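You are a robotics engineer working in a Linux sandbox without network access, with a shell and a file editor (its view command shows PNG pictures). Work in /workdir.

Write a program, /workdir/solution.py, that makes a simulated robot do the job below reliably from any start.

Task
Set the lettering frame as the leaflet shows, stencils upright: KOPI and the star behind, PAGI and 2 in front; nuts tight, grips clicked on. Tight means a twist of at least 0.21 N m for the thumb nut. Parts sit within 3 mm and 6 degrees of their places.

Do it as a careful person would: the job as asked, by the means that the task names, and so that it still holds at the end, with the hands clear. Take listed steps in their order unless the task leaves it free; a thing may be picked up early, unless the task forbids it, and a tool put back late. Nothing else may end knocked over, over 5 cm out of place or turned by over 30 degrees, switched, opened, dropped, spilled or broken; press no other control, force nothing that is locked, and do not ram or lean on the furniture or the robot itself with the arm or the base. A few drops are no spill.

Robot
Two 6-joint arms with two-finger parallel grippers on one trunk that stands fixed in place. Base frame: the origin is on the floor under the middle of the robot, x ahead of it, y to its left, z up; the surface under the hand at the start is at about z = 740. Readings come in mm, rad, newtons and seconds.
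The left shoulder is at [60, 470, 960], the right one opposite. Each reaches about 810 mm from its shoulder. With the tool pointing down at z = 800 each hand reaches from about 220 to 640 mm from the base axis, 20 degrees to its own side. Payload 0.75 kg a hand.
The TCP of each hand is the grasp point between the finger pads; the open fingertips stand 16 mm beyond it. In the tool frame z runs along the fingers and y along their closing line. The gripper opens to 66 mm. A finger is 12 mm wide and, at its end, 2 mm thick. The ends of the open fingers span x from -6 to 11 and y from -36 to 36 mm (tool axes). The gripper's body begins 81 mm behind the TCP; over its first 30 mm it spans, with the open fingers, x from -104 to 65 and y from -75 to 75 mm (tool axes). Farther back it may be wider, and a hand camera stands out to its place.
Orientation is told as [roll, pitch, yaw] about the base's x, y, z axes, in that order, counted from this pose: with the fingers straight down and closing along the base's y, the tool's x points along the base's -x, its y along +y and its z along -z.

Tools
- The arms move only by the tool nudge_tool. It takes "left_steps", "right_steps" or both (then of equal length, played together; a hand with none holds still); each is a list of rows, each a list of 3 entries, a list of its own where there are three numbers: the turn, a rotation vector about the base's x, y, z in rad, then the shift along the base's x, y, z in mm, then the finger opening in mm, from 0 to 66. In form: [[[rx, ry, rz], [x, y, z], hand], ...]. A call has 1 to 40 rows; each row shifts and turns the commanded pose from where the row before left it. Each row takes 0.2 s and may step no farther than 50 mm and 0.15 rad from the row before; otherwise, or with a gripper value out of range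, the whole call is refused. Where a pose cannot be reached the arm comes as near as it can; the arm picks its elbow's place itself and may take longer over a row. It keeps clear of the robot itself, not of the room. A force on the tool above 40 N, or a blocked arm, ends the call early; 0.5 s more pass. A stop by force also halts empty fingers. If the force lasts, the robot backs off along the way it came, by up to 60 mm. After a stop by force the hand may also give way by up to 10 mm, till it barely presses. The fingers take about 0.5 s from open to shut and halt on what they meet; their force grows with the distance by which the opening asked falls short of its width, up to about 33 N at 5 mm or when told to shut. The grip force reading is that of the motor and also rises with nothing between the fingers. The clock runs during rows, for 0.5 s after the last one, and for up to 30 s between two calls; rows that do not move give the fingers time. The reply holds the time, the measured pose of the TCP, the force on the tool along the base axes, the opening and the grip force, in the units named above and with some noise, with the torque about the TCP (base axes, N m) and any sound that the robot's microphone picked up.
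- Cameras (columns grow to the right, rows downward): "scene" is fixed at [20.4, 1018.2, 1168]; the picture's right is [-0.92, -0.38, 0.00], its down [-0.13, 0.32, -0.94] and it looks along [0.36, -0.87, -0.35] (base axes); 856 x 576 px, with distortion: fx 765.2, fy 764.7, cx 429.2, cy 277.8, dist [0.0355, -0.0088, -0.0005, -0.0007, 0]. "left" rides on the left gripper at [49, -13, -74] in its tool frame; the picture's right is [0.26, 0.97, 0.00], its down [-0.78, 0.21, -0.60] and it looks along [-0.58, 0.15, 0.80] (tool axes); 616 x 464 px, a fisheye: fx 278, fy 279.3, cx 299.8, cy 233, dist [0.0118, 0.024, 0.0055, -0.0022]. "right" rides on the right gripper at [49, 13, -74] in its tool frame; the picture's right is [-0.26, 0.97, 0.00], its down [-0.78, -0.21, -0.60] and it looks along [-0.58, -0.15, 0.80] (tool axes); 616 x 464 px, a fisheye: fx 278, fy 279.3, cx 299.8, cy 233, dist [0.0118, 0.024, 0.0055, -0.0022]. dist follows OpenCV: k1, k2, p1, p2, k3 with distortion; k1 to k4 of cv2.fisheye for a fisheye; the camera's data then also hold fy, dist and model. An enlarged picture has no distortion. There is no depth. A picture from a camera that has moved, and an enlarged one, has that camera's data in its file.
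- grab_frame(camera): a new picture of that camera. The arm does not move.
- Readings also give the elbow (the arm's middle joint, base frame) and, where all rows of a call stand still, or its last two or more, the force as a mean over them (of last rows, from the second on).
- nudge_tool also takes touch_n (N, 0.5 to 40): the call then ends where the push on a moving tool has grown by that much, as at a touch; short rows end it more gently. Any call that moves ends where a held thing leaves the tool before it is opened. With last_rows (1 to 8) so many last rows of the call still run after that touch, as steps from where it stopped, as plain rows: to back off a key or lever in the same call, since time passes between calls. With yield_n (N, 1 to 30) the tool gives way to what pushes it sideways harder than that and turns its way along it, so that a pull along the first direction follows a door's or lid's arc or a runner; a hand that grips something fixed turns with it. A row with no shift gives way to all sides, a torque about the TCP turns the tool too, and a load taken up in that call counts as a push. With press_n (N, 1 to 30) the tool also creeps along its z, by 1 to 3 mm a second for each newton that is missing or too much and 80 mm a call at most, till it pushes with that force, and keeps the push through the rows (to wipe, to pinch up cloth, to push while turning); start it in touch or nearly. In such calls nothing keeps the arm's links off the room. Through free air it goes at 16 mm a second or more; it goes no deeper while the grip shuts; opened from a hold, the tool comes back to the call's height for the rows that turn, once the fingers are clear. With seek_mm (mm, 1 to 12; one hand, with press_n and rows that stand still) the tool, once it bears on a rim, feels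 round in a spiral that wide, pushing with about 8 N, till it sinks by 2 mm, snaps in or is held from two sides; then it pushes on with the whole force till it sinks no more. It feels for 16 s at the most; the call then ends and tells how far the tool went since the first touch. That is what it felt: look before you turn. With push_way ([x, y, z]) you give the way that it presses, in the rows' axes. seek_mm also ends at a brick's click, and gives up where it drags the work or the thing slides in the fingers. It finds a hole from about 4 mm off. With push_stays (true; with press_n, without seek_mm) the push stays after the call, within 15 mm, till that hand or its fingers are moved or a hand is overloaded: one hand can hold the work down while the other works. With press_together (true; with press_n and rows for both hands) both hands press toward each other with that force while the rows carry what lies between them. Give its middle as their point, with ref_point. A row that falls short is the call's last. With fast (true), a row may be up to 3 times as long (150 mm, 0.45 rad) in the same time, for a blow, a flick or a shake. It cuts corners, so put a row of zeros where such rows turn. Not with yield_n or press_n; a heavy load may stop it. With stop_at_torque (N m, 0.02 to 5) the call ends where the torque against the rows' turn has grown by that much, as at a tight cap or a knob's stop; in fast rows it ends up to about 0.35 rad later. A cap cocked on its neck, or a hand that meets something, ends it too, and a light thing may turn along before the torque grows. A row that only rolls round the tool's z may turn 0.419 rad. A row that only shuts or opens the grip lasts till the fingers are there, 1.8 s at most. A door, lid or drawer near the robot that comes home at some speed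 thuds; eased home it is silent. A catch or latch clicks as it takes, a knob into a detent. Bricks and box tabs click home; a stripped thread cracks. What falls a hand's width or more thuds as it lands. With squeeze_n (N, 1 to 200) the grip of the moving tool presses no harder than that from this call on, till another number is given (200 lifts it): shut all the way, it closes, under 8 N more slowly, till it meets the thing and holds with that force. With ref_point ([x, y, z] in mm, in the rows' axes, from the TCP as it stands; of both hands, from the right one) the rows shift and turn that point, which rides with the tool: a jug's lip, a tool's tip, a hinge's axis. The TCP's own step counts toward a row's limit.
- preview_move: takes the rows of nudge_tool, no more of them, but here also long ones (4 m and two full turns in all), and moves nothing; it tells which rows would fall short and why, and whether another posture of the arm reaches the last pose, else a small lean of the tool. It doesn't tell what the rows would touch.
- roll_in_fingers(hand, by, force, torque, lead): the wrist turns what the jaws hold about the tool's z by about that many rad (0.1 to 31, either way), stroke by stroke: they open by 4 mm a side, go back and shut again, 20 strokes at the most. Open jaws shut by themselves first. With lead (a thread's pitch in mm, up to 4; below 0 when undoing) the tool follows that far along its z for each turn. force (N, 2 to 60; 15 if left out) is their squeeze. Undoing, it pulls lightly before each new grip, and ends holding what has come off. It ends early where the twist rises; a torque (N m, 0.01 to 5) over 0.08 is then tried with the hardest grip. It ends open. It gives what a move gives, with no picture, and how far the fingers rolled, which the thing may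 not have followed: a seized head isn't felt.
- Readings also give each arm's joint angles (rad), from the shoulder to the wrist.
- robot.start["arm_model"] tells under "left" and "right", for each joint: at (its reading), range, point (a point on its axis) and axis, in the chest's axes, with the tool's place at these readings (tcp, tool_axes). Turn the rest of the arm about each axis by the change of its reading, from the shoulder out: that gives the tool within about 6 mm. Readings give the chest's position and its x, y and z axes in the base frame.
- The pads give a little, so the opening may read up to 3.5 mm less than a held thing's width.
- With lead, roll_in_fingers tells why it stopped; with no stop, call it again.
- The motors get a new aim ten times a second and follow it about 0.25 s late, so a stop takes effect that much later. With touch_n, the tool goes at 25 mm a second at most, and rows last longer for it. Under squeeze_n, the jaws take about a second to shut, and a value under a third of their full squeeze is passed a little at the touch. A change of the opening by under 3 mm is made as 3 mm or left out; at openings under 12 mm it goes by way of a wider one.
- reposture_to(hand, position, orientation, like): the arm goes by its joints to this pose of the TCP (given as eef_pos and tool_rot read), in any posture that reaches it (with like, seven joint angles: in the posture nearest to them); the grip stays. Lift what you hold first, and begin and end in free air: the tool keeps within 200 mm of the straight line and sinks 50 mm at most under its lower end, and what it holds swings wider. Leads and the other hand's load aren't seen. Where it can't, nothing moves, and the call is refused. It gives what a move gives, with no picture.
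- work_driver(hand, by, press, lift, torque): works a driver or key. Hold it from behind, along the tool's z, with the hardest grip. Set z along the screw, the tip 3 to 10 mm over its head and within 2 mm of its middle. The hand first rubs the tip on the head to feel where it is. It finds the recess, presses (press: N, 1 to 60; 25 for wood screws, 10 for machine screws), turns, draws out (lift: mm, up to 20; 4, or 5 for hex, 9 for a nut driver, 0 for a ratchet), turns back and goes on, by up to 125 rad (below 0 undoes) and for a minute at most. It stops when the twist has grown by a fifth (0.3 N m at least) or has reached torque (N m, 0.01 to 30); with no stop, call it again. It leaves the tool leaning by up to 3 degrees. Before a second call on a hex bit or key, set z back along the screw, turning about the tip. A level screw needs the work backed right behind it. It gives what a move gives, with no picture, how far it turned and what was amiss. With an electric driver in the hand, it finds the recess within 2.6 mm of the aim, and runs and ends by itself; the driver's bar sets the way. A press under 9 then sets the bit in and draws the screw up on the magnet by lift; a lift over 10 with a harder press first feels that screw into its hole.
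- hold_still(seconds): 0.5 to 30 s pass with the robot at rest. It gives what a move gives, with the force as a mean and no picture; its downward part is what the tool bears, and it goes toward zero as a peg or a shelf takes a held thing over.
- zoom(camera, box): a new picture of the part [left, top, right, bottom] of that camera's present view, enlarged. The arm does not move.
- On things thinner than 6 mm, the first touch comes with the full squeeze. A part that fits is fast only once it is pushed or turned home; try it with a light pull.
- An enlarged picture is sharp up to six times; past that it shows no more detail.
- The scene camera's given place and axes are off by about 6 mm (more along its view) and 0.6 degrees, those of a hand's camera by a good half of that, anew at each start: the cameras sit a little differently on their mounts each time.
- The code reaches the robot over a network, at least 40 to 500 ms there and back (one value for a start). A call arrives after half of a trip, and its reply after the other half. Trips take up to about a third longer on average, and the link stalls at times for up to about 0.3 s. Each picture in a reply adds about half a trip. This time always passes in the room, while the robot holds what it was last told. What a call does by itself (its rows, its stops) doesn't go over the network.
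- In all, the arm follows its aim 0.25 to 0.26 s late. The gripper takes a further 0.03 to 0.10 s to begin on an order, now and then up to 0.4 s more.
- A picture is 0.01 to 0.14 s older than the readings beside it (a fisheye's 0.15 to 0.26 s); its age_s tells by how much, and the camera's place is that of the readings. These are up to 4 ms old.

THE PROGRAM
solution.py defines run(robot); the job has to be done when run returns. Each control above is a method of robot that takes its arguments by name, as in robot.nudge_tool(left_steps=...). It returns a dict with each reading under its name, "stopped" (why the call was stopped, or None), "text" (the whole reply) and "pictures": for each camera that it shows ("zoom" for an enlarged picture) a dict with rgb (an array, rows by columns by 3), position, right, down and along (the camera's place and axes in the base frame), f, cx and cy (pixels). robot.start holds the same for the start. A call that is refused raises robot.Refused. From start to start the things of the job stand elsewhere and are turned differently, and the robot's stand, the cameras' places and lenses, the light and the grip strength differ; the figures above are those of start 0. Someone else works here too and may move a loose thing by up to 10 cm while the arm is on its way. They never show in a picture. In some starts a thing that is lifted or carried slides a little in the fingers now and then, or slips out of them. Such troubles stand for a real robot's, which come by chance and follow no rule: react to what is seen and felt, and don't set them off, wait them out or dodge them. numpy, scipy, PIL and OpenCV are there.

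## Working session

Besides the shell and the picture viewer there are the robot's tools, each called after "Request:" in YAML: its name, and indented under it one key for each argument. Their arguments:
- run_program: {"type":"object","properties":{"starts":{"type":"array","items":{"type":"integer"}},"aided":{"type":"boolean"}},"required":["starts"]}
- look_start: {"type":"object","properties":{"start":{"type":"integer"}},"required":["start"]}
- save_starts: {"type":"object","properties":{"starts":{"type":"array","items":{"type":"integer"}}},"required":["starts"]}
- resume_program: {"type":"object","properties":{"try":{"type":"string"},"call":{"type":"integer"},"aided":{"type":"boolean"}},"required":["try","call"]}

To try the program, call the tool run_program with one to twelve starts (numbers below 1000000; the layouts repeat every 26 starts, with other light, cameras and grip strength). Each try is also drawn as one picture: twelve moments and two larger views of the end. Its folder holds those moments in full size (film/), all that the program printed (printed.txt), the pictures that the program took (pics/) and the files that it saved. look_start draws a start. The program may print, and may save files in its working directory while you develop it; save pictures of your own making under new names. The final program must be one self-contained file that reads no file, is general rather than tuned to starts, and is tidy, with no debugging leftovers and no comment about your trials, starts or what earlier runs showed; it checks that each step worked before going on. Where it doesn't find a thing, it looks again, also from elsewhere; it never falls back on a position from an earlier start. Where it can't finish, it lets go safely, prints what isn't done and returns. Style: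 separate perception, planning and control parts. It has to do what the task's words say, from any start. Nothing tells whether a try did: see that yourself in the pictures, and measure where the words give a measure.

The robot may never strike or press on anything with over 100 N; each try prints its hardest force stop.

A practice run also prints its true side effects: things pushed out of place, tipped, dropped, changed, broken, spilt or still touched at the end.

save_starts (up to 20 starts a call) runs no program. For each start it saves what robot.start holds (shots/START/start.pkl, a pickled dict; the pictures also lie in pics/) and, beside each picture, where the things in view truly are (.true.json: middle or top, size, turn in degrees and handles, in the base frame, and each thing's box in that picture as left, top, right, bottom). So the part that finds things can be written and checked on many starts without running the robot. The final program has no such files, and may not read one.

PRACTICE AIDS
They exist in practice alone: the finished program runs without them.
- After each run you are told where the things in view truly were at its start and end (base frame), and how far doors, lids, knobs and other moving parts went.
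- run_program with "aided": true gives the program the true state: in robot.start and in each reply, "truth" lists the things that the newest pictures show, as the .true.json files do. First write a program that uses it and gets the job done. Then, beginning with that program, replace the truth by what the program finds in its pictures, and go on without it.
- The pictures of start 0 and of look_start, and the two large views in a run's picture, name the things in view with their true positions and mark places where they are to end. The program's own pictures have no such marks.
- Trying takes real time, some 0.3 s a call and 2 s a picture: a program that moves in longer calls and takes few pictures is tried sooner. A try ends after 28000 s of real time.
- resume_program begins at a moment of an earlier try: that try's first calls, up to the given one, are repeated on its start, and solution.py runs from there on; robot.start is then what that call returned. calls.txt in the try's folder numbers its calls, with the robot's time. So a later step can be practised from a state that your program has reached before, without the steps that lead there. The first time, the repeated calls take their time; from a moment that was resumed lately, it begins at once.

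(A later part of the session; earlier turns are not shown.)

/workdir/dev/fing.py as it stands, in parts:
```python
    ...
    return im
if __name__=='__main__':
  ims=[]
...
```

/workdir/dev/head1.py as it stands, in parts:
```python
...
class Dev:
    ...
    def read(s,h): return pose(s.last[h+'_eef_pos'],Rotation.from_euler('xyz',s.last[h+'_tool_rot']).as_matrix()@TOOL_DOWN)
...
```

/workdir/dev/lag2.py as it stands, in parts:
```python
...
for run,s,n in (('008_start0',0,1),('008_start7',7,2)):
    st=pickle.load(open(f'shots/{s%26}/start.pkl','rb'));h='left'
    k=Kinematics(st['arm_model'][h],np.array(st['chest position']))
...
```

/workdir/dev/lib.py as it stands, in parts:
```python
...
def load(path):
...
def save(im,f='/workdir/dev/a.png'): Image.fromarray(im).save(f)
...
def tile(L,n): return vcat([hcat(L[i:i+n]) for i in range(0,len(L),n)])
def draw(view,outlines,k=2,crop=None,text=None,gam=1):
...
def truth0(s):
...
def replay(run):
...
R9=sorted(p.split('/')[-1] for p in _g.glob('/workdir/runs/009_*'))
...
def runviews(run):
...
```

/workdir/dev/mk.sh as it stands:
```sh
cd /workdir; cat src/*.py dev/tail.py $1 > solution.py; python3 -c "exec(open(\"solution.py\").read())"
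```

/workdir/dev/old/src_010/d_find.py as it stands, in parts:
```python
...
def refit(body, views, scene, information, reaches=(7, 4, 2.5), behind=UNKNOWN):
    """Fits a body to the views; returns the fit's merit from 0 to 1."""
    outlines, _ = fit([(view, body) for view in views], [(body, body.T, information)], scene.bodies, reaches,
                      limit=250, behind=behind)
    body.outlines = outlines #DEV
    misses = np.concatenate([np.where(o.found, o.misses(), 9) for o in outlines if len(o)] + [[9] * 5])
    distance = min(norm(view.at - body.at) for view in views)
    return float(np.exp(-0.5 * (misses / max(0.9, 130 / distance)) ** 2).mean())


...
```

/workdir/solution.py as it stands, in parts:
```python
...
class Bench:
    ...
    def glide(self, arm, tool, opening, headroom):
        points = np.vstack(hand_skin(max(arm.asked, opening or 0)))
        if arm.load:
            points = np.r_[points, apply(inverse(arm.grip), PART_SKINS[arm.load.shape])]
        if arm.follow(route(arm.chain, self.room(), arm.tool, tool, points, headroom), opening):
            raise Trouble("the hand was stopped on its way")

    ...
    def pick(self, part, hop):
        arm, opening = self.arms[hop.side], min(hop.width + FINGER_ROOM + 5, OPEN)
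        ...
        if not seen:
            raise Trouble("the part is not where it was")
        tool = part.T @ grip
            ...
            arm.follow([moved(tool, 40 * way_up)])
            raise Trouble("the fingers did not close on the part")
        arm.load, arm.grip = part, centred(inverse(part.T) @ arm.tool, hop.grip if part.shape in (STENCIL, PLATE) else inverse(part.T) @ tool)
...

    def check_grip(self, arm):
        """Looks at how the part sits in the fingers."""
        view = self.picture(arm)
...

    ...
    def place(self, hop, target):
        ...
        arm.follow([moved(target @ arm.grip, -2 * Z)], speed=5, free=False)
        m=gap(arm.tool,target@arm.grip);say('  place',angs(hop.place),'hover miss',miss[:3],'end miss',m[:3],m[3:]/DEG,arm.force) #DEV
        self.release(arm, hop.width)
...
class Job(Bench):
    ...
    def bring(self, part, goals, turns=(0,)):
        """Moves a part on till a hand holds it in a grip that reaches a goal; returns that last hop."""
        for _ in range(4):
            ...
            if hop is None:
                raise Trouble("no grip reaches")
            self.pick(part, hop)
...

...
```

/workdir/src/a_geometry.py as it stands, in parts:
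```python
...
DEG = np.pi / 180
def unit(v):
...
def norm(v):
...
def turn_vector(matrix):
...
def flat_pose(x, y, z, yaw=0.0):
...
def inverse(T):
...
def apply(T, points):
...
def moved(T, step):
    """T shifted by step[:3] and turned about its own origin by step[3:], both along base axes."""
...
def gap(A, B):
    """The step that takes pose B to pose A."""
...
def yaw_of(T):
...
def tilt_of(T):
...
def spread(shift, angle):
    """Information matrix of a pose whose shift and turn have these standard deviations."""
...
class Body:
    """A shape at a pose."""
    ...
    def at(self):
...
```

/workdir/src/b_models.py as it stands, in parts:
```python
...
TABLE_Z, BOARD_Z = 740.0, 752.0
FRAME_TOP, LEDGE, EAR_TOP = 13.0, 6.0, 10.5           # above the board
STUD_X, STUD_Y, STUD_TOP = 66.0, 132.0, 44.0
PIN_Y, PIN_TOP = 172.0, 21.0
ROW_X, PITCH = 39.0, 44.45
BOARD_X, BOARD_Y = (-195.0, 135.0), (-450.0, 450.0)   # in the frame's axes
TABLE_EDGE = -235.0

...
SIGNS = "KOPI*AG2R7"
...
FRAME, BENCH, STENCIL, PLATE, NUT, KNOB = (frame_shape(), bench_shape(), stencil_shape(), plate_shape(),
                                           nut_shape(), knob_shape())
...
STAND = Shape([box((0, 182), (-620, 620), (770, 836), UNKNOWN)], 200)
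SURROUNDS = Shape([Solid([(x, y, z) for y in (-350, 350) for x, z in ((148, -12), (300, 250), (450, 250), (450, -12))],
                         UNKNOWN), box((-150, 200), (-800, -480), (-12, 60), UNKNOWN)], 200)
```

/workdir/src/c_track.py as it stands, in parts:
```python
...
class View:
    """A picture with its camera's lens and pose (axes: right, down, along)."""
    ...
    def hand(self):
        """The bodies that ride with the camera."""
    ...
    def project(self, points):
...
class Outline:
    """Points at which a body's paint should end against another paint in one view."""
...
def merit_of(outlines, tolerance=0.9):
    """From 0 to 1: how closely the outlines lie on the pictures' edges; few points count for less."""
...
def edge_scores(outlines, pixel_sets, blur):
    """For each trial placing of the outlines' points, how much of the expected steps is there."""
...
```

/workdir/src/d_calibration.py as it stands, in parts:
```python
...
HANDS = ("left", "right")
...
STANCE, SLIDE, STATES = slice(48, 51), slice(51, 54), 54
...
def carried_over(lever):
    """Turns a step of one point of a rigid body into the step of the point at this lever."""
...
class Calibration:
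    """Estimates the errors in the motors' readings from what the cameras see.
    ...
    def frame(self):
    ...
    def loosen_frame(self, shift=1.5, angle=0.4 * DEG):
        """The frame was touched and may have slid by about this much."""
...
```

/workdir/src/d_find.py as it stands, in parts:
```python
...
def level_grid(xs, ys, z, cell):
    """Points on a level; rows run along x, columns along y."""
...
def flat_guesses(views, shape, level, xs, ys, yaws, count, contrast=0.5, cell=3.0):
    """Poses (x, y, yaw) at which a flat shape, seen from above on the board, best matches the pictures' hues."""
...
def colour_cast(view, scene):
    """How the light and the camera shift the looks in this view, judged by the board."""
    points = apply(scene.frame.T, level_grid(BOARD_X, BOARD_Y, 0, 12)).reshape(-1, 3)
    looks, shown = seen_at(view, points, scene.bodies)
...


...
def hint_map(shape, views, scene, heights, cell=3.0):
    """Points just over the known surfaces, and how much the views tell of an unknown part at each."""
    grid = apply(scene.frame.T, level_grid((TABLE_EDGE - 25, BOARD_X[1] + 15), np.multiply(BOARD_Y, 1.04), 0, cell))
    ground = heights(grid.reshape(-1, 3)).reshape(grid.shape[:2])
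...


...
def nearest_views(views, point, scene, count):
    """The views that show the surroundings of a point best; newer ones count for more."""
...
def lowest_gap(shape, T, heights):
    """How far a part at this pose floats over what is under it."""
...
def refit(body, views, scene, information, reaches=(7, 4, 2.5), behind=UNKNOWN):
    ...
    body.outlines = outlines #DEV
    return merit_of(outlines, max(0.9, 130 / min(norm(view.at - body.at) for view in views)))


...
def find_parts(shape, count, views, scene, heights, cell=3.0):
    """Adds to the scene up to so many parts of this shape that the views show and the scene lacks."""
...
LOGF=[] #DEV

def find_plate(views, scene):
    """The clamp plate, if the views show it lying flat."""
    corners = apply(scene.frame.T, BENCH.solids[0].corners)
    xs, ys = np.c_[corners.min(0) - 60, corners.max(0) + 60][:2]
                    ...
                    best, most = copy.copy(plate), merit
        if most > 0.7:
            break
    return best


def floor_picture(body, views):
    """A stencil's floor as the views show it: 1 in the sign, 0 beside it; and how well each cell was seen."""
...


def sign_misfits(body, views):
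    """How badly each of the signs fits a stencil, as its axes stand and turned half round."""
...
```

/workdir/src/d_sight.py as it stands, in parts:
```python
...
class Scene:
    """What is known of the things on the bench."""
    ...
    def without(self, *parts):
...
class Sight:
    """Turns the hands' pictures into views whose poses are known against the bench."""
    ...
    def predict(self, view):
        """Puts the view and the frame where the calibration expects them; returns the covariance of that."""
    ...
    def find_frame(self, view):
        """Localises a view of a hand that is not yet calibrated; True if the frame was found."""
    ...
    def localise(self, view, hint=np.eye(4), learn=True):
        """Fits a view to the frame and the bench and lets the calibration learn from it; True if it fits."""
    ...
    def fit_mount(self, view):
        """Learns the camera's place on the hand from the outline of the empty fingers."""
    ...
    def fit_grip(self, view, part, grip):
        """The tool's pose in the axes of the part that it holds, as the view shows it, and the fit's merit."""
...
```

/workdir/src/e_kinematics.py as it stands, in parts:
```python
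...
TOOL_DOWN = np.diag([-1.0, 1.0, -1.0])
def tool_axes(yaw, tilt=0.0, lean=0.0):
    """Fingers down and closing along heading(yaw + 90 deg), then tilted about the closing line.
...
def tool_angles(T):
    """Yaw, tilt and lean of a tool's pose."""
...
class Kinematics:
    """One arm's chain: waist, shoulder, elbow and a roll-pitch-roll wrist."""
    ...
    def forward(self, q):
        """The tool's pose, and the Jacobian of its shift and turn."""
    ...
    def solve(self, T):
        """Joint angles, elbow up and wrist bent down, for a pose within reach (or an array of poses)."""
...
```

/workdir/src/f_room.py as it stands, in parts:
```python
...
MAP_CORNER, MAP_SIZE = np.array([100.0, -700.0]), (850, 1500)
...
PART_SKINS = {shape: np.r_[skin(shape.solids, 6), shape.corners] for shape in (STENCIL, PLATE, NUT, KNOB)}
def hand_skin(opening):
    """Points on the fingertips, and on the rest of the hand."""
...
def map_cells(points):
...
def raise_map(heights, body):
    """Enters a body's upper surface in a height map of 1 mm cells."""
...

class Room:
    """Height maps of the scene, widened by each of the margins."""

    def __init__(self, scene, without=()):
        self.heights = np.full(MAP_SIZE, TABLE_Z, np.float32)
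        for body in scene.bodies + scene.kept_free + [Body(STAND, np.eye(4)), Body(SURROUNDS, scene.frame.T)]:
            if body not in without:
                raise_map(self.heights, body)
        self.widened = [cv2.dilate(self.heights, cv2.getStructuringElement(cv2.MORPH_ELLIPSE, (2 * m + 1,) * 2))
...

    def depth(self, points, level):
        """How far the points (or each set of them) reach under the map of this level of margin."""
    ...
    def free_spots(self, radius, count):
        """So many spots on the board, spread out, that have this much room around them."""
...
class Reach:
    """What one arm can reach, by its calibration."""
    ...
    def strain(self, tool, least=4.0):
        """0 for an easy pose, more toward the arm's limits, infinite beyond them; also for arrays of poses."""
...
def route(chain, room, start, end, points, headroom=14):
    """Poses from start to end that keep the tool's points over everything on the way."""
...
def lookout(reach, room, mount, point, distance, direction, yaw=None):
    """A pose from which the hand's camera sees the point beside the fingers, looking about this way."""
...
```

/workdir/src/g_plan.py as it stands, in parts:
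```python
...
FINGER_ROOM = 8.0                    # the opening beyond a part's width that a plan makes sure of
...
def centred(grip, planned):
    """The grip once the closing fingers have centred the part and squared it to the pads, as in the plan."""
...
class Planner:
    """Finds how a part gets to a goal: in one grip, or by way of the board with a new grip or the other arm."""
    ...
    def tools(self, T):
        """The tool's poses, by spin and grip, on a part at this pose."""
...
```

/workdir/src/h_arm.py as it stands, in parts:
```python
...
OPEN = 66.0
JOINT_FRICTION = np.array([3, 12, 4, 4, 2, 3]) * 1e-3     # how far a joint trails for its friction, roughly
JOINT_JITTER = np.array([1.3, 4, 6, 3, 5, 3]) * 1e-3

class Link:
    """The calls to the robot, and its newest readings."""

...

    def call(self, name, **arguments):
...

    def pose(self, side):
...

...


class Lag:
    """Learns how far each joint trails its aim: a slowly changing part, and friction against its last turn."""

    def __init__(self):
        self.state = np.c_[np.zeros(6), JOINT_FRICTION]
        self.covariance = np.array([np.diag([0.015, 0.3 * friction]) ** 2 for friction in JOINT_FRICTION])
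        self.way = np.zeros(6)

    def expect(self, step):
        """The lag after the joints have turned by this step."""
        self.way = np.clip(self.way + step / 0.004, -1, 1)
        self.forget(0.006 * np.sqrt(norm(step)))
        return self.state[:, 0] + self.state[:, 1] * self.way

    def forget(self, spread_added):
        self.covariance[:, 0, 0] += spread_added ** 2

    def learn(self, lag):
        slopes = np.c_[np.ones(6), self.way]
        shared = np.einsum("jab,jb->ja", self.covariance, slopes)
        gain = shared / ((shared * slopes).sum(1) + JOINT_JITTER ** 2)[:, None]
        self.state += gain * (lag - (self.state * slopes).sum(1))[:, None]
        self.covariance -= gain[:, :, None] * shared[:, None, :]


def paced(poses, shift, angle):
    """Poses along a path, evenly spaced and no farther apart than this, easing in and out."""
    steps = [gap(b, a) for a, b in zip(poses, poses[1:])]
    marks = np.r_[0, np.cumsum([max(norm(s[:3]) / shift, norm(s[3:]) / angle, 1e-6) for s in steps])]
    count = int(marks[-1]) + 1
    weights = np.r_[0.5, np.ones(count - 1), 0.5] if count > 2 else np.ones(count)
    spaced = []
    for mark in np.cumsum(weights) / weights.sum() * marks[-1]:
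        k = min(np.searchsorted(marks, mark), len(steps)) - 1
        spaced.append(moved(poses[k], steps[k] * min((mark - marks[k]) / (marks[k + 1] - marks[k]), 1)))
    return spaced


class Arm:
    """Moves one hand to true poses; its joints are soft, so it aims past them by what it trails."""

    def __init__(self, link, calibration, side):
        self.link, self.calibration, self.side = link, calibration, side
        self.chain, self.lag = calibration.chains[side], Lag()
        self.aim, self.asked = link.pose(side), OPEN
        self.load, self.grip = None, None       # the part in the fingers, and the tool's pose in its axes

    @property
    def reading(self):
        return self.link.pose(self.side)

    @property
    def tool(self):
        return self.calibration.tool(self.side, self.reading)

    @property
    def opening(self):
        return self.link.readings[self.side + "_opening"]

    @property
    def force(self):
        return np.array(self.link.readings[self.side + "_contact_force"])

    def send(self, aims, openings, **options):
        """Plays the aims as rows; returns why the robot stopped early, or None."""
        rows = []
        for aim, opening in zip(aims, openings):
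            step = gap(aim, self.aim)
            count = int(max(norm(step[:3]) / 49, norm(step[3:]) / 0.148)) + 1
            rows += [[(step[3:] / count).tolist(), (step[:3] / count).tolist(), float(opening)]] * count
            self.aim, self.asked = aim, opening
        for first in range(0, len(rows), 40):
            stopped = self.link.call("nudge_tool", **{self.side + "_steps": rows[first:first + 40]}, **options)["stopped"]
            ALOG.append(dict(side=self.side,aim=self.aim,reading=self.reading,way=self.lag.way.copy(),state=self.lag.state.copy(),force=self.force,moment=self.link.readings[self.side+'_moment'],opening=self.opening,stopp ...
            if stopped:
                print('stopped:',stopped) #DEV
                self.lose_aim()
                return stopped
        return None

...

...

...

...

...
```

```bash
cd /workdir && python3 - <<'EOF'
p='/workdir/src/h_arm.py';s=open(p).read()
a=s.index("JOINT_FRICTION =");b=s.index("class Link")
s=s[:a]+'''JOINT_JITTER = np.array([2, 3.5, 5.5, 2.4, 4.5, 3.2]) * 1e-3


'''+s[b:]
a=s.index("class Lag");b=s.index("def paced")
s=s[:a]+'''class Lag:
    """Learns how far the tool's reading trails its aim.

    The parts are an offset between the aim and the robot's own command (6), each joint's friction against
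    its last turn (6) and the sag under the weight of the arm and of the hand (7).
    """

    def __init__(self, chain, reading):
        self.chain, self.way = chain, np.zeros(6)
        self.state = np.r_[0, 0, -7, turn_vector(TOOL_DOWN.T @ reading[:3, :3]),
                           np.array([2.2, 16.4, 6.5, 2.8, 3.9, 3, 3, 16, -22, 2, 0, 14, 2.7]) * 1e-3]
        self.covariance = np.diag(np.r_[3, 3, 4, np.array([10, 10, 5, 1, 4, 2, 1, 1.5, 1, 5, 5, 6, 3, 2, 4, 2]) * 1e-3] ** 2)

    def slopes(self, q):
        tool, jacobian = self.chain.forward(q)
        wrist = (carried_over(tool[:3, :3] @ self.chain.wrist_in_tool) @ jacobian)[2] / 500
        upper = np.eye(6)[1] * np.sin(q[1] + self.chain.shoulder_zero)
        joints = np.c_[np.diag(self.way), np.diag(wrist)[:, 1:3], upper, np.diag(jacobian[2] / 200 - 2.5 * wrist)[:, 1:5]]
        return np.c_[block_diag(np.eye(3), tool[:3, :3]), jacobian @ joints], jacobian

    def expect(self, q, step=0):
        """The lag at these joint angles, reached by this step."""
        self.way = np.clip(self.way + step / 0.004, -1, 1)
        return self.slopes(q)[0] @ self.state

    def forget(self, shift, angle):
        self.covariance[:6, :6] += np.linalg.inv(spread(shift, angle))

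    def learn(self, q, lag):
        self.forget(0.15, 0.0005)
        slopes, jacobian = self.slopes(q)
        noise = jacobian * JOINT_JITTER ** 2 @ jacobian.T + np.linalg.inv(spread(0.2, 0.0005))
        gain = self.covariance @ slopes.T @ np.linalg.inv(slopes @ self.covariance @ slopes.T + noise)
        self.state += gain @ (lag - slopes @ self.state)
        self.covariance -= gain @ slopes @ self.covariance


'''+s[b:]
a=s.index("class Arm:")
s=s[:a]+'''class Arm:
    """Moves one hand to true poses; its joints are soft, so it aims past them by what it trails."""

    def __init__(self, link, calibration, side):
        self.link, self.calibration, self.side = link, calibration, side
        self.chain, self.aim, self.asked = calibration.chains[side], link.pose(side), OPEN
        self.lag = Lag(self.chain, self.aim)
        self.load, self.grip, self.width = None, None, 0    # the part held, the tool's pose in its axes, its width

    @property
    def reading(self):
        return self.link.pose(self.side)

    @property
    def joints(self):
        return self.chain.solve(self.reading)

    @property
    def tool(self):
        return self.calibration.tool(self.side, self.reading)

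    @property
    def opening(self):
        return self.link.readings[self.side + "_opening"]

    @property
    def force(self):
        return np.array(self.link.readings[self.side + "_contact_force"])

    @property
    def moment(self):
        return np.array(self.link.readings[self.side + "_moment"])

    def send(self, aims, openings, **options):
        """Plays the aims as rows; returns why the robot stopped early, or None."""
        rows = []
        for aim, opening in zip(aims, openings):
            step = gap(aim, self.aim)
            count = int(max(norm(step[:3]) / 49, norm(step[3:]) / 0.148)) + 1
            rows += [[(step[3:] / count).tolist(), (step[:3] / count).tolist(), float(opening)]] * count
            self.aim, self.asked = aim, opening
        for first in range(0, len(rows), 40):
            stopped = self.link.call("nudge_tool", **{self.side + "_steps": rows[first:first + 40]}, **options)["stopped"]
            ALOG.append(dict(side=self.side,aim=self.aim,reading=self.reading,way=self.lag.way.copy(),state=self.lag.state.copy(),force=self.force,moment=self.moment,opening=self.opening,stopped=stopped,t=self.link.readings['time'],n=len(rows),load=self.load is not None,learn=False)) #DEV
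            if stopped:
                say('  stopped:',stopped[:200]) #DEV
                self.lose_aim()
                return stopped
        return None

    def lose_aim(self):
        """After the robot has changed its command by itself."""
        self.aim = moved(self.reading, self.lag.expect(self.joints))
        self.lag.forget(8, 0.03)

    def aims(self, tools):
        """What to command so that the tool goes through these poses."""
        aims, before = [], self.joints
        for tool in tools:
            reading = self.calibration.reading(self.side, tool)
            q = self.chain.solve(reading)
            aims.append(moved(reading, self.lag.expect(q, q - before)))
            before = q
        return aims

    def follow(self, tools, opening=None, speed=40, free=True, **options):
        """Goes through the poses; free tells that the hand will touch nothing."""
        aims = self.aims(paced([self.tool] + list(tools), speed, min(speed / 250, 0.14)))
        stopped = self.send(aims, [self.asked if opening is None else opening] * len(aims), **options)
        if free and not stopped:
            self.lag.learn(self.joints, gap(self.aim, self.reading))
            ALOG[-1]['learn']=True;ALOG[-1]['err']=gap(self.tool,tools[-1]) #DEV
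        return stopped

    def settle(self, tool, side=1.0, height=2.0, angle=1.0 * DEG, tries=8):
        """Goes to a pose close by and corrects itself till it is this near; returns why it was stopped, or None."""
        for attempt in range(tries):
            miss = gap(self.tool, tool)
            if max(norm(miss[:2]) / side, abs(miss[2]) / height, norm(miss[3:]) / angle) < 1 + 0.1 * attempt:
                break
            stopped = self.follow([tool], speed=12)
            if stopped:
                return stopped
        return None

    def fingers(self, opening, **options):
        return self.send([self.aim], [opening], **options)
ALOG=[] #DEV
'''
open(p,'w').write(s)
p='/workdir/src/f_room.py';s=open(p).read()
s=s.replace("Body(STAND, np.eye(4)), Body(SURROUNDS, scene.frame.T)]:","Body(SURROUNDS, scene.bench.T)]:")
s=s.replace('''    def __init__(self, scene, without=()):''','''    def __init__(self, scene):''').replace('''            if body not in without:
                raise_map(self.heights, body)''','''            raise_map(self.heights, body)''').replace("scene.bodies + scene.kept_free + [Body(SURROUNDS, scene.bench.T)]","scene.bodies + scene.kept_free")
open(p,'w').write(s)
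p='/workdir/src/d_find.py';s=open(p).read()
s=s.replace("apply(scene.frame.T, level_grid(BOARD_X","apply(scene.bench.T, level_grid(BOARD_X").replace("apply(scene.frame.T, level_grid((TABLE_EDGE","apply(scene.bench.T, level_grid((TABLE_EDGE").replace("apply(scene.frame.T, BENCH.solids","apply(scene.bench.T, BENCH.solids")
open(p,'w').write(s)
EOF
cat > src/i_work.py <<'EOF'


# =====================================================================================
# Control: looking
# =====================================================================================

class Trouble(Exception):
    """A step did not work."""


ROWS = {ROW_X: "KOPI*", -ROW_X: "PAGI2"}
STOCK = {STENCIL: list("".join(ROWS.values()) + "R7"), PLATE: ["plate"], KNOB: ["grip"] * 2, NUT: ["nut"] * 4}
# What each hand looks at in a survey, in the bench's axes: the frame from so far and this way, then the bench.
FRAME_LOOKS = {"left": [((0, 0), 230, (0.5, -0.3, -1)), ((-30, 60), 170, (0.8, -0.8, -1))],
               "right": [((-40, -60), 250, (0.4, 0.5, -1)), ((-50, -120), 170, (0.8, 0.8, -1))]}
BENCH_LOOKS = {"left": [(-170, -20), (-170, 130), (-170, 290), (-10, 320)],
               "right": [(-170, -110), (-150, -270), (-150, -390), (-30, -330), (80, -270), (80, -390)]}


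class Observer:
    """The robot's two hands at the bench, moving about to keep the scene up to date."""

    def __init__(self, robot):
        self.link, start = Link(robot), robot.start
        chains = {side: Kinematics(start["arm_model"][side], np.array(start["chest position"])) for side in HANDS}
        mounts = {side: inverse(self.link.pose(side)) @ View(start["pictures"][side]).told for side in HANDS}
        self.calibration, self.scene = Calibration(chains, mounts), Scene()
        self.sight = Sight(self.calibration, self.scene)
        self.arms = {side: Arm(self.link, self.calibration, side) for side in HANDS}
        self.last_seen = {}      # by name: where a part that is missing from the scene should be looked for

    def reach(self, arm):
        return Reach(self.calibration, arm.side)

    def ground(self):
        """A function that gives the height of what loose parts may lie on."""
        with self.scene.without(*self.scene.loose):
            heights = height_map(self.scene.bodies)
        heights = cv2.morphologyEx(heights, cv2.MORPH_OPEN, np.ones((3, 3)))
        top = BOARD_Z + (FRAME_TOP if not self.scene.fitted else PLATE_Z + 5)
        return lambda points: np.minimum(heights[map_cells(points)], top)

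    def travel(self, arm, tool, opening=None, headroom=14):
        """Takes a hand, and what it holds, to a pose over everything on the way; the other hand makes room."""
        for other in self.arms.values():
            if other is not arm:
                self.park(other)
        self.glide(arm, tool, opening, headroom)

    def glide(self, arm, tool, opening, headroom):
        points = np.vstack(hand_skin(max(arm.asked, arm.opening, opening or 0)))
        if arm.load:
            points = np.r_[points, apply(inverse(arm.grip), PART_SKINS[arm.load.shape])]
        if arm.follow(route(arm.chain, Room(self.scene), arm.tool, tool, points, headroom), opening):
            raise Trouble("the hand was stopped on its way")

    def park(self, arm):
        home = self.calibration.stance @ pose((300, arm.chain.shoulder[1] * 0.9, 960), tool_axes(0))
        if norm(arm.tool[:3, 3] - home[:3, 3]) > 40:
            self.glide(arm, home, OPEN, 40)

    def picture(self, arm):
        """A new view from a hand's camera, placed against the bench."""
        view = self.sight.view(self.link.picture(arm.side), arm.side, arm.opening, arm.load, arm.grip)
        if not arm.load and arm.opening > 45:
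            self.sight.fit_mount(view)
        if arm.side in self.sight.calibrated:
            self.sight.localise(view)
        else:
            self.sight.find_frame(view)
        logview(self,view) #DEV
        return view

    def look(self, arm, point, distance, direction=-Z, yaw=None, headroom=14):
        """A list with a view of a point; empty if this hand can't get one."""
        mount = self.calibration.mount(arm.side)
        tool = lookout(self.reach(arm), Room(self.scene), mount, point, distance, direction, yaw)
        if tool is None:
            return []
        self.travel(arm, tool, OPEN, headroom)
        return [self.picture(arm)]

    def calibrate(self):
        """Finds the frame with each hand."""
        start = self.link.robot.start
        for side in HANDS:
            view = self.sight.view(start["pictures"][side], side, self.arms[side].opening)
            self.sight.fit_mount(view)
            if side == "left" and not self.sight.find_frame(view):
                raise Trouble("the frame was not found")
        self.scene.kept_free = [Body(STAND, self.calibration.stance), Body(SURROUNDS, self.scene.bench.T)]

    def survey(self, shift=(0, 0)):
        """Looks over the whole bench."""
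        views, bench = [], self.scene.bench.T
        for side, arm in self.arms.items():
            for place, distance, direction in FRAME_LOOKS[side]:
                views += self.look(arm, apply(bench, (*np.add(place, shift), 8)), distance, direction, None, 50)
            for place in BENCH_LOOKS[side]:
                views += self.look(arm, apply(bench, (*np.add(place, shift), 8)), 200, -Z, 0, 50)
        self.scene.kept_free[0].T = self.calibration.stance
        for view in views:
            self.sight.localise(view, learn=False)
        self.take_stock(views)

    def refit(self, part, views, firm=True):
        """Fits a part to new views; True if they show it there. If firm, its height and tilt are trusted."""
        probe = Body(part.shape, part.T)
        tilt = 0.7 * DEG if firm and abs(part.T[2, 2]) > 0.995 else 4 * DEG
        with self.scene.without(part):
            merit = refit(probe, views, self.scene, spread((2.5, 2.5, 0.7 if firm else 2.5), (tilt, tilt, 5 * DEG)))
        part.merit=merit #DEV
        if merit > 0.5:
            part.T = probe.T
        return merit > 0.5

    def lose(self, part):
        self.last_seen[part.name] = part.at
        self.scene.fitted.pop(part, None)
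        if part in self.scene.parts:
            self.scene.parts.remove(part)

    def missing(self, shape):
        names = list(STOCK[shape])
        for part in self.scene.parts + [arm.load for arm in self.arms.values() if arm.load]:
            if part.name in names:
                names.remove(part.name)
        return names

    def take_stock(self, views):
        """Drops the loose parts that the views show to be gone, and adds those that the scene lacks."""
        scene = self.scene
        for part in scene.loose:
            near = [view for view in nearest_views(views, part.at, scene, 3) if norm(view.at - part.at) < 280]
            if sum(len(Outline(view, part, scene.bodies)) for view in near) > 25 and not self.refit(part, near):
                say('  gone',part.name,part.at,round(part.merit,2)) #DEV
                self.lose(part)
        ground = self.ground()
        for shape in STOCK:
            names = self.missing(shape)
            if not names:
                continue
            found = find_plate(views, scene) if shape is PLATE else find_parts(shape, len(names), views, scene, ground)
            if shape is STENCIL and found:
                name_stencils(found, names, views, scene)
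            for part in found:
                part.name = part.name or names[0]
            say('  found',[(p.name,p.at.round().astype(int).tolist(),int(tilt_of(p.T)/DEG)) for p in found],'of',names) #DEV

    def find(self, name):
        """The loose parts of this name; where the scene has none, the hands look for them."""
        def known():
            return [part for part in self.scene.loose if part.name == name]

        if not known() and name in self.last_seen:
            views, centre = [], self.last_seen[name] * (1, 1, 0) + Z * (BOARD_Z + 8)
            for offset in (0 * X, -70 * X + 50 * Y, -70 * X - 50 * Y, 60 * X - 60 * Y, 60 * X + 60 * Y):
                for arm in sorted(self.arms.values(), key=lambda arm: norm(arm.chain.shoulder - centre - offset)):
                    seen = self.look(arm, centre + offset, 190, -Z, None, 30)
                    if seen:
                        views += seen
                        break
                if len(views) > 1:
                    self.take_stock(views)
                if known():
                    break
        for shift in ((0, 0), (45, 45)):
            if not known():
                self.survey(shift)
        return known()
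EOF
cat > src/i_work2.py <<'EOF'


# =====================================================================================
# Control: picking and placing
# =====================================================================================

class Handler(Observer):
    """Moves parts from place to place."""

    def plan(self, part, goals, turns=(0,), shun=()):
        with self.scene.without(part):
            planner = Planner(part, Room(self.scene), [self.reach(arm) for arm in self.arms.values()])
            return planner.plan(goals, turns, shun)

    def steady(self, arm, tool, *tolerances):
        if arm.settle(tool, *tolerances):
            raise Trouble("the hand was stopped")

    def pick(self, part, hop):
        arm, opening = self.arms[hop.side], min(hop.width + FINGER_ROOM + 5, OPEN)
        grip = inverse(part.T) @ hop.pick
        way_up = unit(Z - hop.pick[2, 1] * hop.pick[:3, 1])
        self.travel(arm, moved(hop.pick, 36 * way_up), opening)
        before=part.T.copy() #DEV
        seen = self.refit(part, [self.picture(arm)])
        say('pick',part.name,hop.side,hop.width,angs(hop.pick),'seen',round(part.merit,2),gap(part.T,before)[:3],'t',self.link.readings['time']) #DEV
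        if not seen:
            self.lose(part)
            raise Trouble("the part is not where it was")
        tool = part.T @ grip
        self.steady(arm, moved(tool, 16 * way_up), 2.0, 5.0, 2 * DEG)
        self.steady(arm, tool, 1.3, 1.7, 1.5 * DEG)
        grip = inverse(part.T) @ arm.tool
        miss=gap(arm.tool,tool) #DEV
        arm.fingers(0)
        say('  miss',miss[:3],'opening',arm.opening,'shift',gap(inverse(part.T)@arm.tool,grip)[:3]) #DEV
        if not -4.5 < arm.opening - hop.width < 3:
            arm.fingers(opening)
            arm.follow([moved(tool, 36 * way_up)])
            raise Trouble("the fingers did not close on the part")
        arm.load, arm.width = part, hop.width
        arm.grip = centred(inverse(part.T) @ arm.tool, inverse(part.T) @ tool)
        self.scene.parts.remove(part)
        self.scene.fitted.pop(part, None)
        if arm.follow([moved(tool, 25 * Z)], speed=20):
            raise Trouble("the part did not come up")

    def check_grip(self, arm):
        """Looks at how the part sits in the fingers."""
        view = self.picture(arm)
        before=arm.grip #DEV
        arm.grip, merit = self.sight.fit_grip(view, arm.load, arm.grip)
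        d=gap(inverse(arm.grip),inverse(before));say('  grip',round(merit,2),d[:3],d[3:]/DEG,'view',len(VLOG)-1,view.placed,round(view.share,2),view.count,view.step[:3]) #DEV

    def release(self, arm, rise=35):
        part = arm.load
        part.T, arm.load = arm.tool @ inverse(arm.grip), None
        self.scene.parts.append(part)
        arm.fingers(min(arm.width + FINGER_ROOM - 1, OPEN))
        arm.follow([moved(arm.tool, rise * Z)], speed=20)

    def place(self, arm, target):
        """Sets the part down at the pose that the function target gives, and looks how it lies."""
        part = arm.load
        self.travel(arm, moved(target() @ arm.grip, 22 * Z))
        self.check_grip(arm)
        self.steady(arm, moved(target() @ arm.grip, 10 * Z), 0.9, 3.0, 1.0 * DEG)
        miss=gap(arm.tool,moved(target() @ arm.grip, 10 * Z)) #DEV
        if arm.follow([moved(target() @ arm.grip, -2 * Z)], speed=5, free=False):
            raise Trouble("the hand was stopped")
        m=gap(arm.tool,target()@arm.grip);say('  place',angs(arm.tool),'hover miss',miss[:3],'end miss',m[:3],arm.force) #DEV
        self.release(arm)
        part.T = target()
        return part

    def bring(self, part, goals, turns=(0,), shun=None):
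        """Moves a part on till a hand holds it in a grip that reaches a goal; returns that last hop."""
        for _ in range(5):
            hop = self.plan(part, goals, turns, shun)
            if hop is None:
                raise Trouble("no grip reaches")
            shun.append(hop)
            self.pick(part, hop)
            shun.pop()
            if hop.last:
                return hop
            arm = self.arms[hop.side]
            self.place(arm, lambda: hop.place @ inverse(hop.grip))
            if not self.refit(part, [self.picture(arm)], firm=False):
                self.lose(part)
                raise Trouble("the part did not stay where it was put")
            say('  lies',round(part.merit,2),gap(part.T,hop.place @ inverse(hop.grip))[:3]) #DEV
        raise Trouble("the part got no nearer to its place")

    def put_down(self, arm):
        """Sets what the hand holds on the nearest free spot of the board."""
        room, reach, tool = Room(self.scene), self.reach(arm), arm.tool
        points = np.r_[np.vstack(hand_skin(arm.width + FINGER_ROOM)), apply(inverse(arm.grip), PART_SKINS[arm.load.shape])]
        middle, choices = (tool @ inverse(arm.grip))[:3, 3], []
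        for spot in room.free_spots(30, 40):
            there = moved(tool, np.r_[spot[:2] - middle[:2], 0])
            there = moved(there, Z * (room.depth(apply(there, points), 1) + 1))
            choices.append((there[2, 3] / 3 + norm(spot[:2] - middle[:2]) / 100 + reach.strain(there), there))
        cost, there = min(choices, key=lambda choice: choice[0], default=(np.inf, tool))
        if np.isfinite(cost):
            self.travel(arm, moved(there, 15 * Z))
            arm.follow([there], speed=8, free=False)
        self.release(arm)

    def recover(self):
        """Brings the hands back to a known state after a trouble: empty and off the bench."""
        for arm in self.arms.values():
            if arm.tool[2, 3] < BOARD_Z + 70:
                arm.follow([moved(arm.tool, 15 * Z)], speed=10)
            if arm.load:
                part = arm.load
                if arm.opening > 10:
                    with contextlib.suppress(Trouble):
                        self.put_down(arm)
                if arm.load:
                    part.T, arm.load = arm.tool @ inverse(arm.grip), None
                    arm.fingers(OPEN)
                    self.calibration.loosen_frame()
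                self.lose(part)
EOF
cat > src/j_job.py <<'EOF'


# =====================================================================================
# The job
# =====================================================================================

class Job(Handler):
    def on_frame(self, place):
        return self.scene.frame.T @ place

    def attempt(self, name, step, *arguments):
        """Tries a step with a part of this name till it has worked; True if it has."""
        shun = []
        for _ in range(6):
            try:
                parts = self.find(name)
                if not parts:
                    return False
                step(parts, shun, *arguments)
                return True
            except Trouble as trouble:
                say('TROUBLE',name,trouble,'t',self.link.readings['time']) #DEV
                self.recover()
        return False

    def set_stencil(self, parts, shun, pocket):
        part = min(parts, key=lambda p: norm(p.at - self.on_frame(pocket)[:3, 3]))
        goals = [(moved(self.on_frame(pocket), Z * rise), cost) for rise, cost in ((2, 0), (5, 0.5), (8, 1.3))]
        hop = self.bring(part, goals, shun=shun)
        arm, place = self.arms[hop.side], inverse(self.scene.frame.T) @ goals[0][0]
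        place[2, 3] = (hop.place @ inverse(hop.grip))[2, 3] - BOARD_Z
        self.place(arm, lambda: self.on_frame(place))
        self.calibration.loosen_frame()
        part.T = self.on_frame(pocket)
        view = self.picture(arm)
        part.T = self.on_frame(pocket)
        if not self.refit(part, [view], firm=False):
            self.lose(part)
            raise Trouble("the stencil is not in its pocket")
        miss = gap(part.T, self.on_frame(pocket))
        say('  seated',round(part.merit,2),miss[:3],miss[3:]/DEG,'slide',self.calibration.state[SLIDE]*[1,1,57.3],'view',len(VLOG)-1) #DEV
        if norm(miss[:2]) > 2.5 or miss[2] > 1.6 or norm(miss[3:]) > 2.5 * DEG:
            raise Trouble("the stencil has not sunk into its pocket")
        self.scene.fitted[part] = pocket

    def set_stencils(self):
        for x, row in ROWS.items():
            for k, sign in enumerate(row):
                if not self.attempt(sign, self.set_stencil, pose((x, (2 - k) * PITCH, LEDGE + 8))):
                    return False
        return True
EOF
python3 - <<'EOF'
p='/workdir/src/f_room.py';s=open(p).read()
s=s.replace('''class Room:
    """Height''','''def height_map(bodies):
    heights = np.full(MAP_SIZE, TABLE_Z, np.float32)
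    for body in bodies:
        raise_map(heights, body)
    return heights


class Room:
    """Height''').replace('''        self.heights = np.full(MAP_SIZE, TABLE_Z, np.float32)
        for body in scene.bodies + scene.kept_free:
            raise_map(self.heights, body)
''','''        self.heights = height_map(scene.bodies + scene.kept_free)
''')
open(p,'w').write(s)
p='/workdir/src/b_models.py';s=open(p).read()
s=s.replace("ROW_X, PITCH = 39.0, 44.45\n","ROW_X, PITCH = 39.0, 44.45\nPLATE_Z = 27.0                                        # the plate's middle when it lies on the stencils\n")
open(p,'w').write(s)
p='/workdir/src/d_find.py';s=open(p).read()
s=s.replace('''    """The clamp plate, if the views show it lying flat."""''','''    """Adds the clamp plate to the scene if the views show it lying flat."""''').replace('''        if most > 0.7:
            break
    return best
''','''        if most > 0.7:
            break
    found = [best] if best else []
    scene.parts += found
    return found
''')
s+='''

def name_stencils(stencils, names, views, scene):
    """Gives each stencil one of the names, and turns its axes so that x points to the top of its sign."""
    misfits = np.array([sign_misfits(s, nearest_views(views, s.at, scene, 4)) for s in stencils])
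    misfits = misfits[:, [SIGNS.index(name) for name in names]]
    for row, column in zip(*linear_sum_assignment(misfits.min(2))):
        stencil = stencils[row]
        stencil.name = names[column]
        if abs(yaw_of(stencil.T)) > np.pi / 2 if stencil.name in "IO" else misfits[row, column].argmin():
            stencil.T = stencil.T @ flat_pose(0, 0, 0, np.pi)
'''
open(p,'w').write(s)
EOF
cat > src/z_dev.py <<'EOF'
def say(*a): #DEV
    with np.printoptions(precision=1,suppress=True,linewidth=200): SAID.append(' '.join(str(x) for x in a)) #DEV
def angs(T): return (tool_angles(T)/DEG).round().astype(int) #DEV
SAID=[];VLOG=[] #DEV
def logview(j,v): #DEV
    d={k:getattr(v,k,None) for k in ('T','told','side','opening','grip','placed','share','count','step','reading','chi')};d.update(load=v.load and v.load.name,frame=j.scene.frame.T.copy(),bench=j.scene.bench.T.copy(),carried=[b.T for b in v.carried],t=j.link.readings['time'],parts=[(b.name,b.T.copy()) for b in j.scene.parts],clamped=j.scene.frame.shape is not FRAME);VLOG.append(d) #DEV
    if not v.placed and v.count>25 or v.chi>25: say('  [%d]'%(len(VLOG)-1),v.side,'ok' if v.placed else 'NOT PLACED',round(v.share,2),v.count,round(v.chi),v.step[:3],v.step[3:6]/DEG) #DEV
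EOF
cat > dev/tail.py <<'EOF'
import pickle,traceback,sys,io,os
def _named():
    G=globals();D={k:v for k,v in G.items() if isinstance(v,Shape) or isinstance(v,type) and v.__module__==Job.__module__}
    return D
def checkpoint(j,name):
    D={id(v):k for k,v in _named().items()}
    j.calibration.loosen_frame(1e-3,1e-5)
    for b in j.scene.bodies+[a.load for a in j.arms.values() if a.load]: b.__dict__.pop('outlines',None)
    class P(pickle.Pickler):
        def persistent_id(s,o):
            if o is j.link: return 'link'
            return D.get(id(o))
    P(open(name+'.ckpt','wb')).dump(j);say('CHECKPOINT',name,'t',j.link.readings['time'])
def restore(robot,path):
    D=_named();D['link']=Link(robot)
    class U(pickle.Unpickler):
        def persistent_load(s,k): return D[k]
    return U(open(path,'rb')).load()
def dump():
    pickle.dump(dict(A=ALOG,V=VLOG),open('log.pkl','wb'));open('said.txt','w').write('\n'.join(SAID)+'\n')
RESUME=None
def run(robot):
    j=restore(robot,RESUME) if RESUME else Job(robot)
    try: main(j)
    except Exception as e:
        say(traceback.format_exc()[-1200:]);print('FAILED',repr(e))
    dump()
EOF
cat > dev/exp4.py <<'EOF'
def main(j):
    j.calibrate();j.survey()
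    ok=j.set_stencils();print('stencils',ok,sum('TROUBLE' in s for s in SAID))
    for a in j.arms.values(): j.park(a)
    checkpoint(j,'stencils')
EOF
sh dev/mk.sh dev/exp4.py; cat > dev/t4b.py <<'EOF'
exec(open('/workdir/dev/lib.py').read())
class Fake:
    def __init__(s,st): s.start=st
for run,s in (('010_start10',10),('010_start0',0)):
  L,P=runviews(run);st=pickle.load(open(f'shots/{s}/start.pkl','rb'));j=Job(Fake(st));j.calibrate();si=j.sight;V=[]
  for i in range(14):
    d=L['V'][i];v=si.view(load(P[i+len(P)-len(L['V'])]),d['side'],d['opening']);si.fit_mount(v);ok=si.localise(v) if v.side in si.calibrated else si.find_frame(v);V.append(v)
  for v in V: si.localise(v,learn=False)
  t=time.time();j.take_stock(V);print(time.time()-t);t=time.time();j.take_stock(V);print(time.time()-t)
print('\n'.join(SAID))
EOF
python3 dev/t4b.py
```

```text
23.466475009918213
2.9417574405670166
10.310277223587036
0.9116077423095703
  found [('I', [413, -95, 760], 0), ('I', [495, -23, 761], 1), ('*', [597, -159, 760], 0), ('7', [496, -167, 760], 0), ('P', [330, -23, 760], 0), ('2', [330, -95, 760], 0), ('A', [413, -167, 760], 0), ('K', [487, -102, 760], 0), ('O', [330, -167, 760], 0), ('R', [413, -23, 760], 0), ('P', [579, -23, 760], 0), ('G', [578, -95, 761], 0)] of ['K', 'O', 'P', 'I', '*', 'P', 'A', 'G', 'I', '2', 'R', '7']
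  found [('plate', [527, 242, 755], 4)] of ['plate']
  found [('grip', [354, 67, 766], 83), ('grip', [292, 412, 764], 81)] of ['grip', 'grip']
  found [('nut', [271, 251, 754], 92), ('nut', [272, 85, 754], 88), ('nut', [264, 322, 755], 93), ('nut', [342, 280, 761], 2)] of ['nut', 'nut', 'nut', 'nut']
  gone plate [527.  242.2 755.4] 0.44
  found [('plate', [527, 242, 755], 4)] of ['plate']
  found [('I', [508, -77, 760], 0), ('*', [591, -221, 760], 0), ('I', [425, -149, 760], 0), ('7', [508, -221, 760], 0), ('P', [342, -77, 760], 0), ('2', [342, -149, 760], 0), ('K', [508, -149, 760], 0), ('A', [425, -221, 760], 0), ('G', [591, -149, 760], 0), ('O', [342, -221, 760], 0), ('R', [425, -77, 760], 0), ('P', [591, -77, 760], 0)] of ['K', 'O', 'P', 'I', '*', 'P', 'A', 'G', 'I', '2', 'R', '7']
  found [('plate', [466, 501, 765], 0)] of ['plate']
  found [('grip', [289, -3, 759], 113), ('grip', [333, 353, 764], 81)] of ['grip', 'grip']
  found [('nut', [287, 73, 751], 18), ('nut', [357, 29, 761], 2), ('nut', [285, 242, 755], 90), ('nut', [371, 274, 760], 4)] of ['nut', 'nut', 'nut', 'nut']
```

```bash
cd /workdir && cat > dev/t4c.py <<'EOF'
exec(open('/workdir/dev/lib.py').read())
class Fake:
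    def __init__(s,st): s.start=st
def surveyed(run,s):
  L,P=runviews(run);st=pickle.load(open(f'shots/{s%26}/start.pkl','rb'));j=Job(Fake(st));j.calibrate();si=j.sight;V=[]
  for i in range(14):
    d=L['V'][i];v=si.view(load(P[i+len(P)-len(L['V'])]),d['side'],d['opening']);si.fit_mount(v);ok=si.localise(v) if v.side in si.calibrated else si.find_frame(v);V.append(v)
  for v in V: si.localise(v,learn=False)
  return j,V
if __name__=='__main__':
  print([(t['name'][:9],t['centre']) for t in truth0(10) if 'stenc' in t['name']])
  j,V=surveyed('010_start10',10);sc=j.scene
  corners = apply(sc.bench.T, BENCH.solids[0].corners);xs, ys = np.c_[corners.min(0) - 60, corners.max(0) + 60][:2]
  print(flat_guesses(V, PLATE, BOARD_Z + 16, xs, ys, np.arange(0, 180, 5) * DEG, 4, 0.08), sc.bench.at)
  find_plate(V,sc)
  for l in LOGF: print(l[1],l[2].at,yaw_of(l[2].T)/DEG)
  p=Body(PLATE,sc.bench.T@flat_pose(-30,325,13,np.pi/2));near=nearest_views(V,p.at,sc,5);sc.parts=[]
  print(refit(p,near,sc,spread((8, 8, 4), 3 * DEG), (6, 4, 2.5)),p.at,[V.index(v) for v in near])
  save(tile([draw(v,p.outlines) [::2,::2] for v in near[:3]],3))
EOF
python3 dev/t4c.py
```

```text
[('letter k ', [504.0, -119.0, 760.0]), ('letter o ', [347.0, -184.0, 760.0]), ('letter p ', [596.0, -40.0, 760.0]), ('letter i ', [430.0, -112.0, 760.0]), ('star sten', [615.0, -176.0, 760.0]), ('letter p ', [347.0, -40.0, 760.0]), ('letter a ', [430.0, -184.0, 760.0]), ('letter g ', [596.0, -112.0, 760.0]), ('letter i ', [513.0, -40.0, 760.0]), ('number tw', [347.0, -112.0, 760.0])]
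[array([451.  , 551.  ,   1.57]), array([ 442.  , -127.  ,    1.57]), array([511., 149.,   0.]), array([511., 263.,   0.])] [484. 227. 752.]
0.43958593454268463 [450.75 553.22 763.15] 90.07535669176502
0.4449898179554442 [450.75 553.22 763.15] 90.07535669176502
0.1958757137250341 [ 418.97 -126.99  762.44] 89.976028815432
0.19994338558606653 [ 418.97 -126.99  762.44] 89.976028815432
0.32290983285715963 [515.31 182.95 758.05] 0.21925382417244438
0.37980319961266346 [515.31 182.95 758.05] 0.21925382417244438
0.3058301865500645 [527.02 242.19 755.38] -0.09375430381794946
0.5196363105098658 [527.02 242.19 755.38] -0.09375430381794946
0.43743945241968374 [450.81 553.33 763.16] [5, 4]
```

View /workdir/dev/a.png

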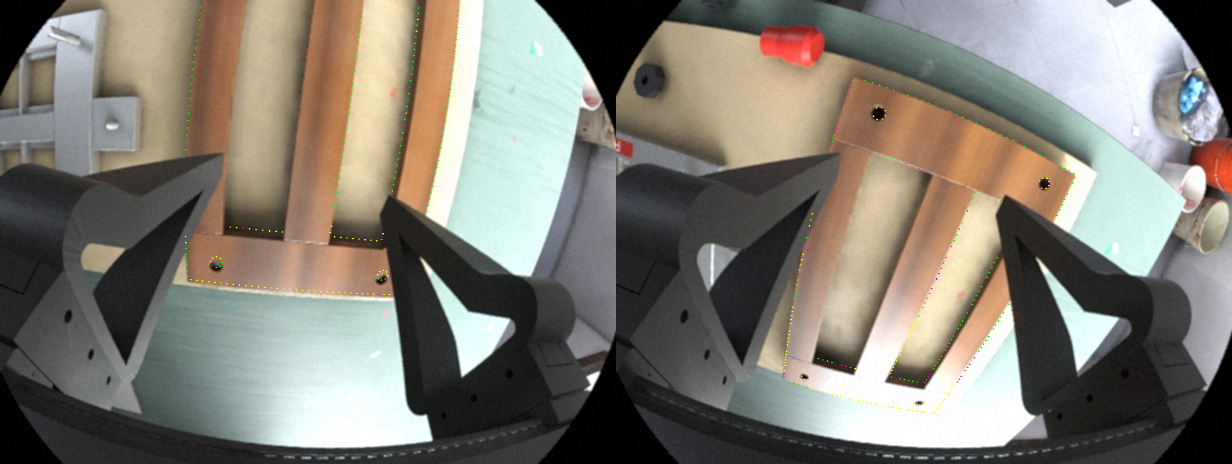

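```bash
cd /workdir && python3 - <<'EOF'
p='/workdir/src/d_find.py';s=open(p).read()
a=s.index("def find_plate");b=s.index("def floor_picture")
s=s[:a]+'''def find_plate(views, scene, heights):
    """Adds the clamp plate to the scene if the views show it lying about flat, on the board or on the frame."""
    corners = apply(scene.bench.T, BENCH.solids[0].corners)
    xs, ys = np.c_[corners.min(0) - 60, corners.max(0) + 60][:2]
    shifts = level_grid((-12, 12), (-30, 30), 0, 2.0).reshape(-1, 3)
    best, most = [], 0.45
    for level in (13, PLATE_Z + 2, STUD_TOP + 3):
        for x, y, yaw in flat_guesses(views, PLATE, BOARD_Z + level + 4, xs, ys, np.arange(0, 180, 5) * DEG, 2, 0.08):
            plate = Body(PLATE, flat_pose(x, y, BOARD_Z + level, yaw))
            near = nearest_views(views, plate.at, scene, 5)
            for _ in range(2):
                outlines = [o for o in (Outline(view, plate, scene.bodies, 150) for view in near) if len(o)]
                if sum(map(len, outlines)) > 100:
                    scores = sum(edge_scores([o], o.view.project(apply(plate.T, o.local + shifts[:, None])), 3) * len(o)
                                 for o in outlines)
                    plate.T = plate.T @ pose(shifts[scores.argmax()])
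                    merit = refit(plate, near, scene, spread((8, 8, 4), 3 * DEG), (9, 6, 4, 2.5))
                    LOGF.append((PLATE,merit,copy.copy(plate))) #DEV
                    if merit > most and lowest_gap(PLATE, plate.T, heights) > -5:
                        best, most = [copy.copy(plate)], merit
        if best:
            break
    scene.parts += best
    return best


'''+s[b:]
s=s.replace('''    return merit_of(outlines, max(0.9, 130 / min(norm(view.at - body.at) for view in views)))''','''    distance = min(norm(view.at - body.at) for view in views)
    return merit_of(outlines, 1.8 if body.shape is PLATE else max(0.9, 130 / distance))''')
open(p,'w').write(s)
p='/workdir/src/i_work.py';s=open(p).read()
s=s.replace("found = find_plate(views, scene) if shape is PLATE else find_parts(shape, len(names), views, scene, ground)","found = (find_plate(views, scene, ground) if shape is PLATE\n                     else find_parts(shape, len(names), views, scene, ground))")
open(p,'w').write(s)
EOF
cat > dev/t4d.py <<'EOF'
__name__='x';exec(open('/workdir/dev/t4c.py').read())
for r,s in (('010_start10',10),('010_start0',0)):
  j,V=surveyed(r,s);LOGF.clear();f=find_plate(V,j.scene,j.ground());print([(round(l[1],2),l[2].at) for l in LOGF],gap(f[0].T,j.scene.bench.T))
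for r in R9:
  cal,sc,si,V=replay(r);LOGF.clear();H=height_map(sc.bodies);f=find_plate(V,sc,lambda p:np.minimum(H[map_cells(p)],765));print(r,[round(l[1],2) for l in LOGF],f and gap(f[0].T,sc.bench.T))
EOF
python3 - <<'EOF'
p='/workdir/dev/lib.py';s=open(p).read()
s=s.replace("""    for v in V:
        if v.ok: v.T=sc.frame.T@v.rel
        else: si.predict(v)
""","""    for v in V: si.localise(v,learn=False)
""")
open(p,'w').write(s)
EOF
python3 dev/t4d.py; sh dev/mk.sh dev/exp4.py
```

```text
[(0.56, array([450.75, 553.37, 763.04])), (0.56, array([450.74, 553.37, 762.97])), (0.22, array([ 418.98, -126.96,  762.49])), (0.22, array([ 419.05, -126.96,  762.43]))] [-33.25 326.37  11.04  -0.02  -0.01   1.57]
[(0.78, array([465.96, 500.57, 765.  ])), (0.78, array([465.96, 500.56, 765.01])), (0.29, array([ 431.4 , -180.83,  762.27])), (0.3, array([ 431.41, -180.83,  762.23]))] [-30.04 327.56  13.01  -0.    -0.     1.57]
009_start28 [0.79, 0.8, 0.36, 0.38] [-30.14 324.7   13.54   0.     0.     1.57]
009_start30 [0.87, 0.87, 0.46, 0.47] [-29.97 325.01  13.32  -0.     0.     1.57]
009_start36 [0.87, 0.87, 0.39, 0.39] [-30.   325.39  12.72  -0.    -0.     1.57]
009_start39 [0.91, 0.9, 0.39, 0.4] [-30.   324.89  13.33   0.01  -0.     1.57]
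009_start45 [0.78, 0.78, 0.3, 0.68] [-30.17 325.14  13.    -0.     0.     1.57]
009_start46 [0.87, 0.87, 0.54, 0.62] [-57.97 321.72  11.99  -0.     0.     1.57]
009_start47 [0.82, 0.82, 0.39, 0.42] [-30.17 324.88  13.52   0.     0.     1.57]
009_start50 [0.78, 0.77, 0.5, 0.5] [-30.23 325.41  12.1   -0.01  -0.01   1.57]
```

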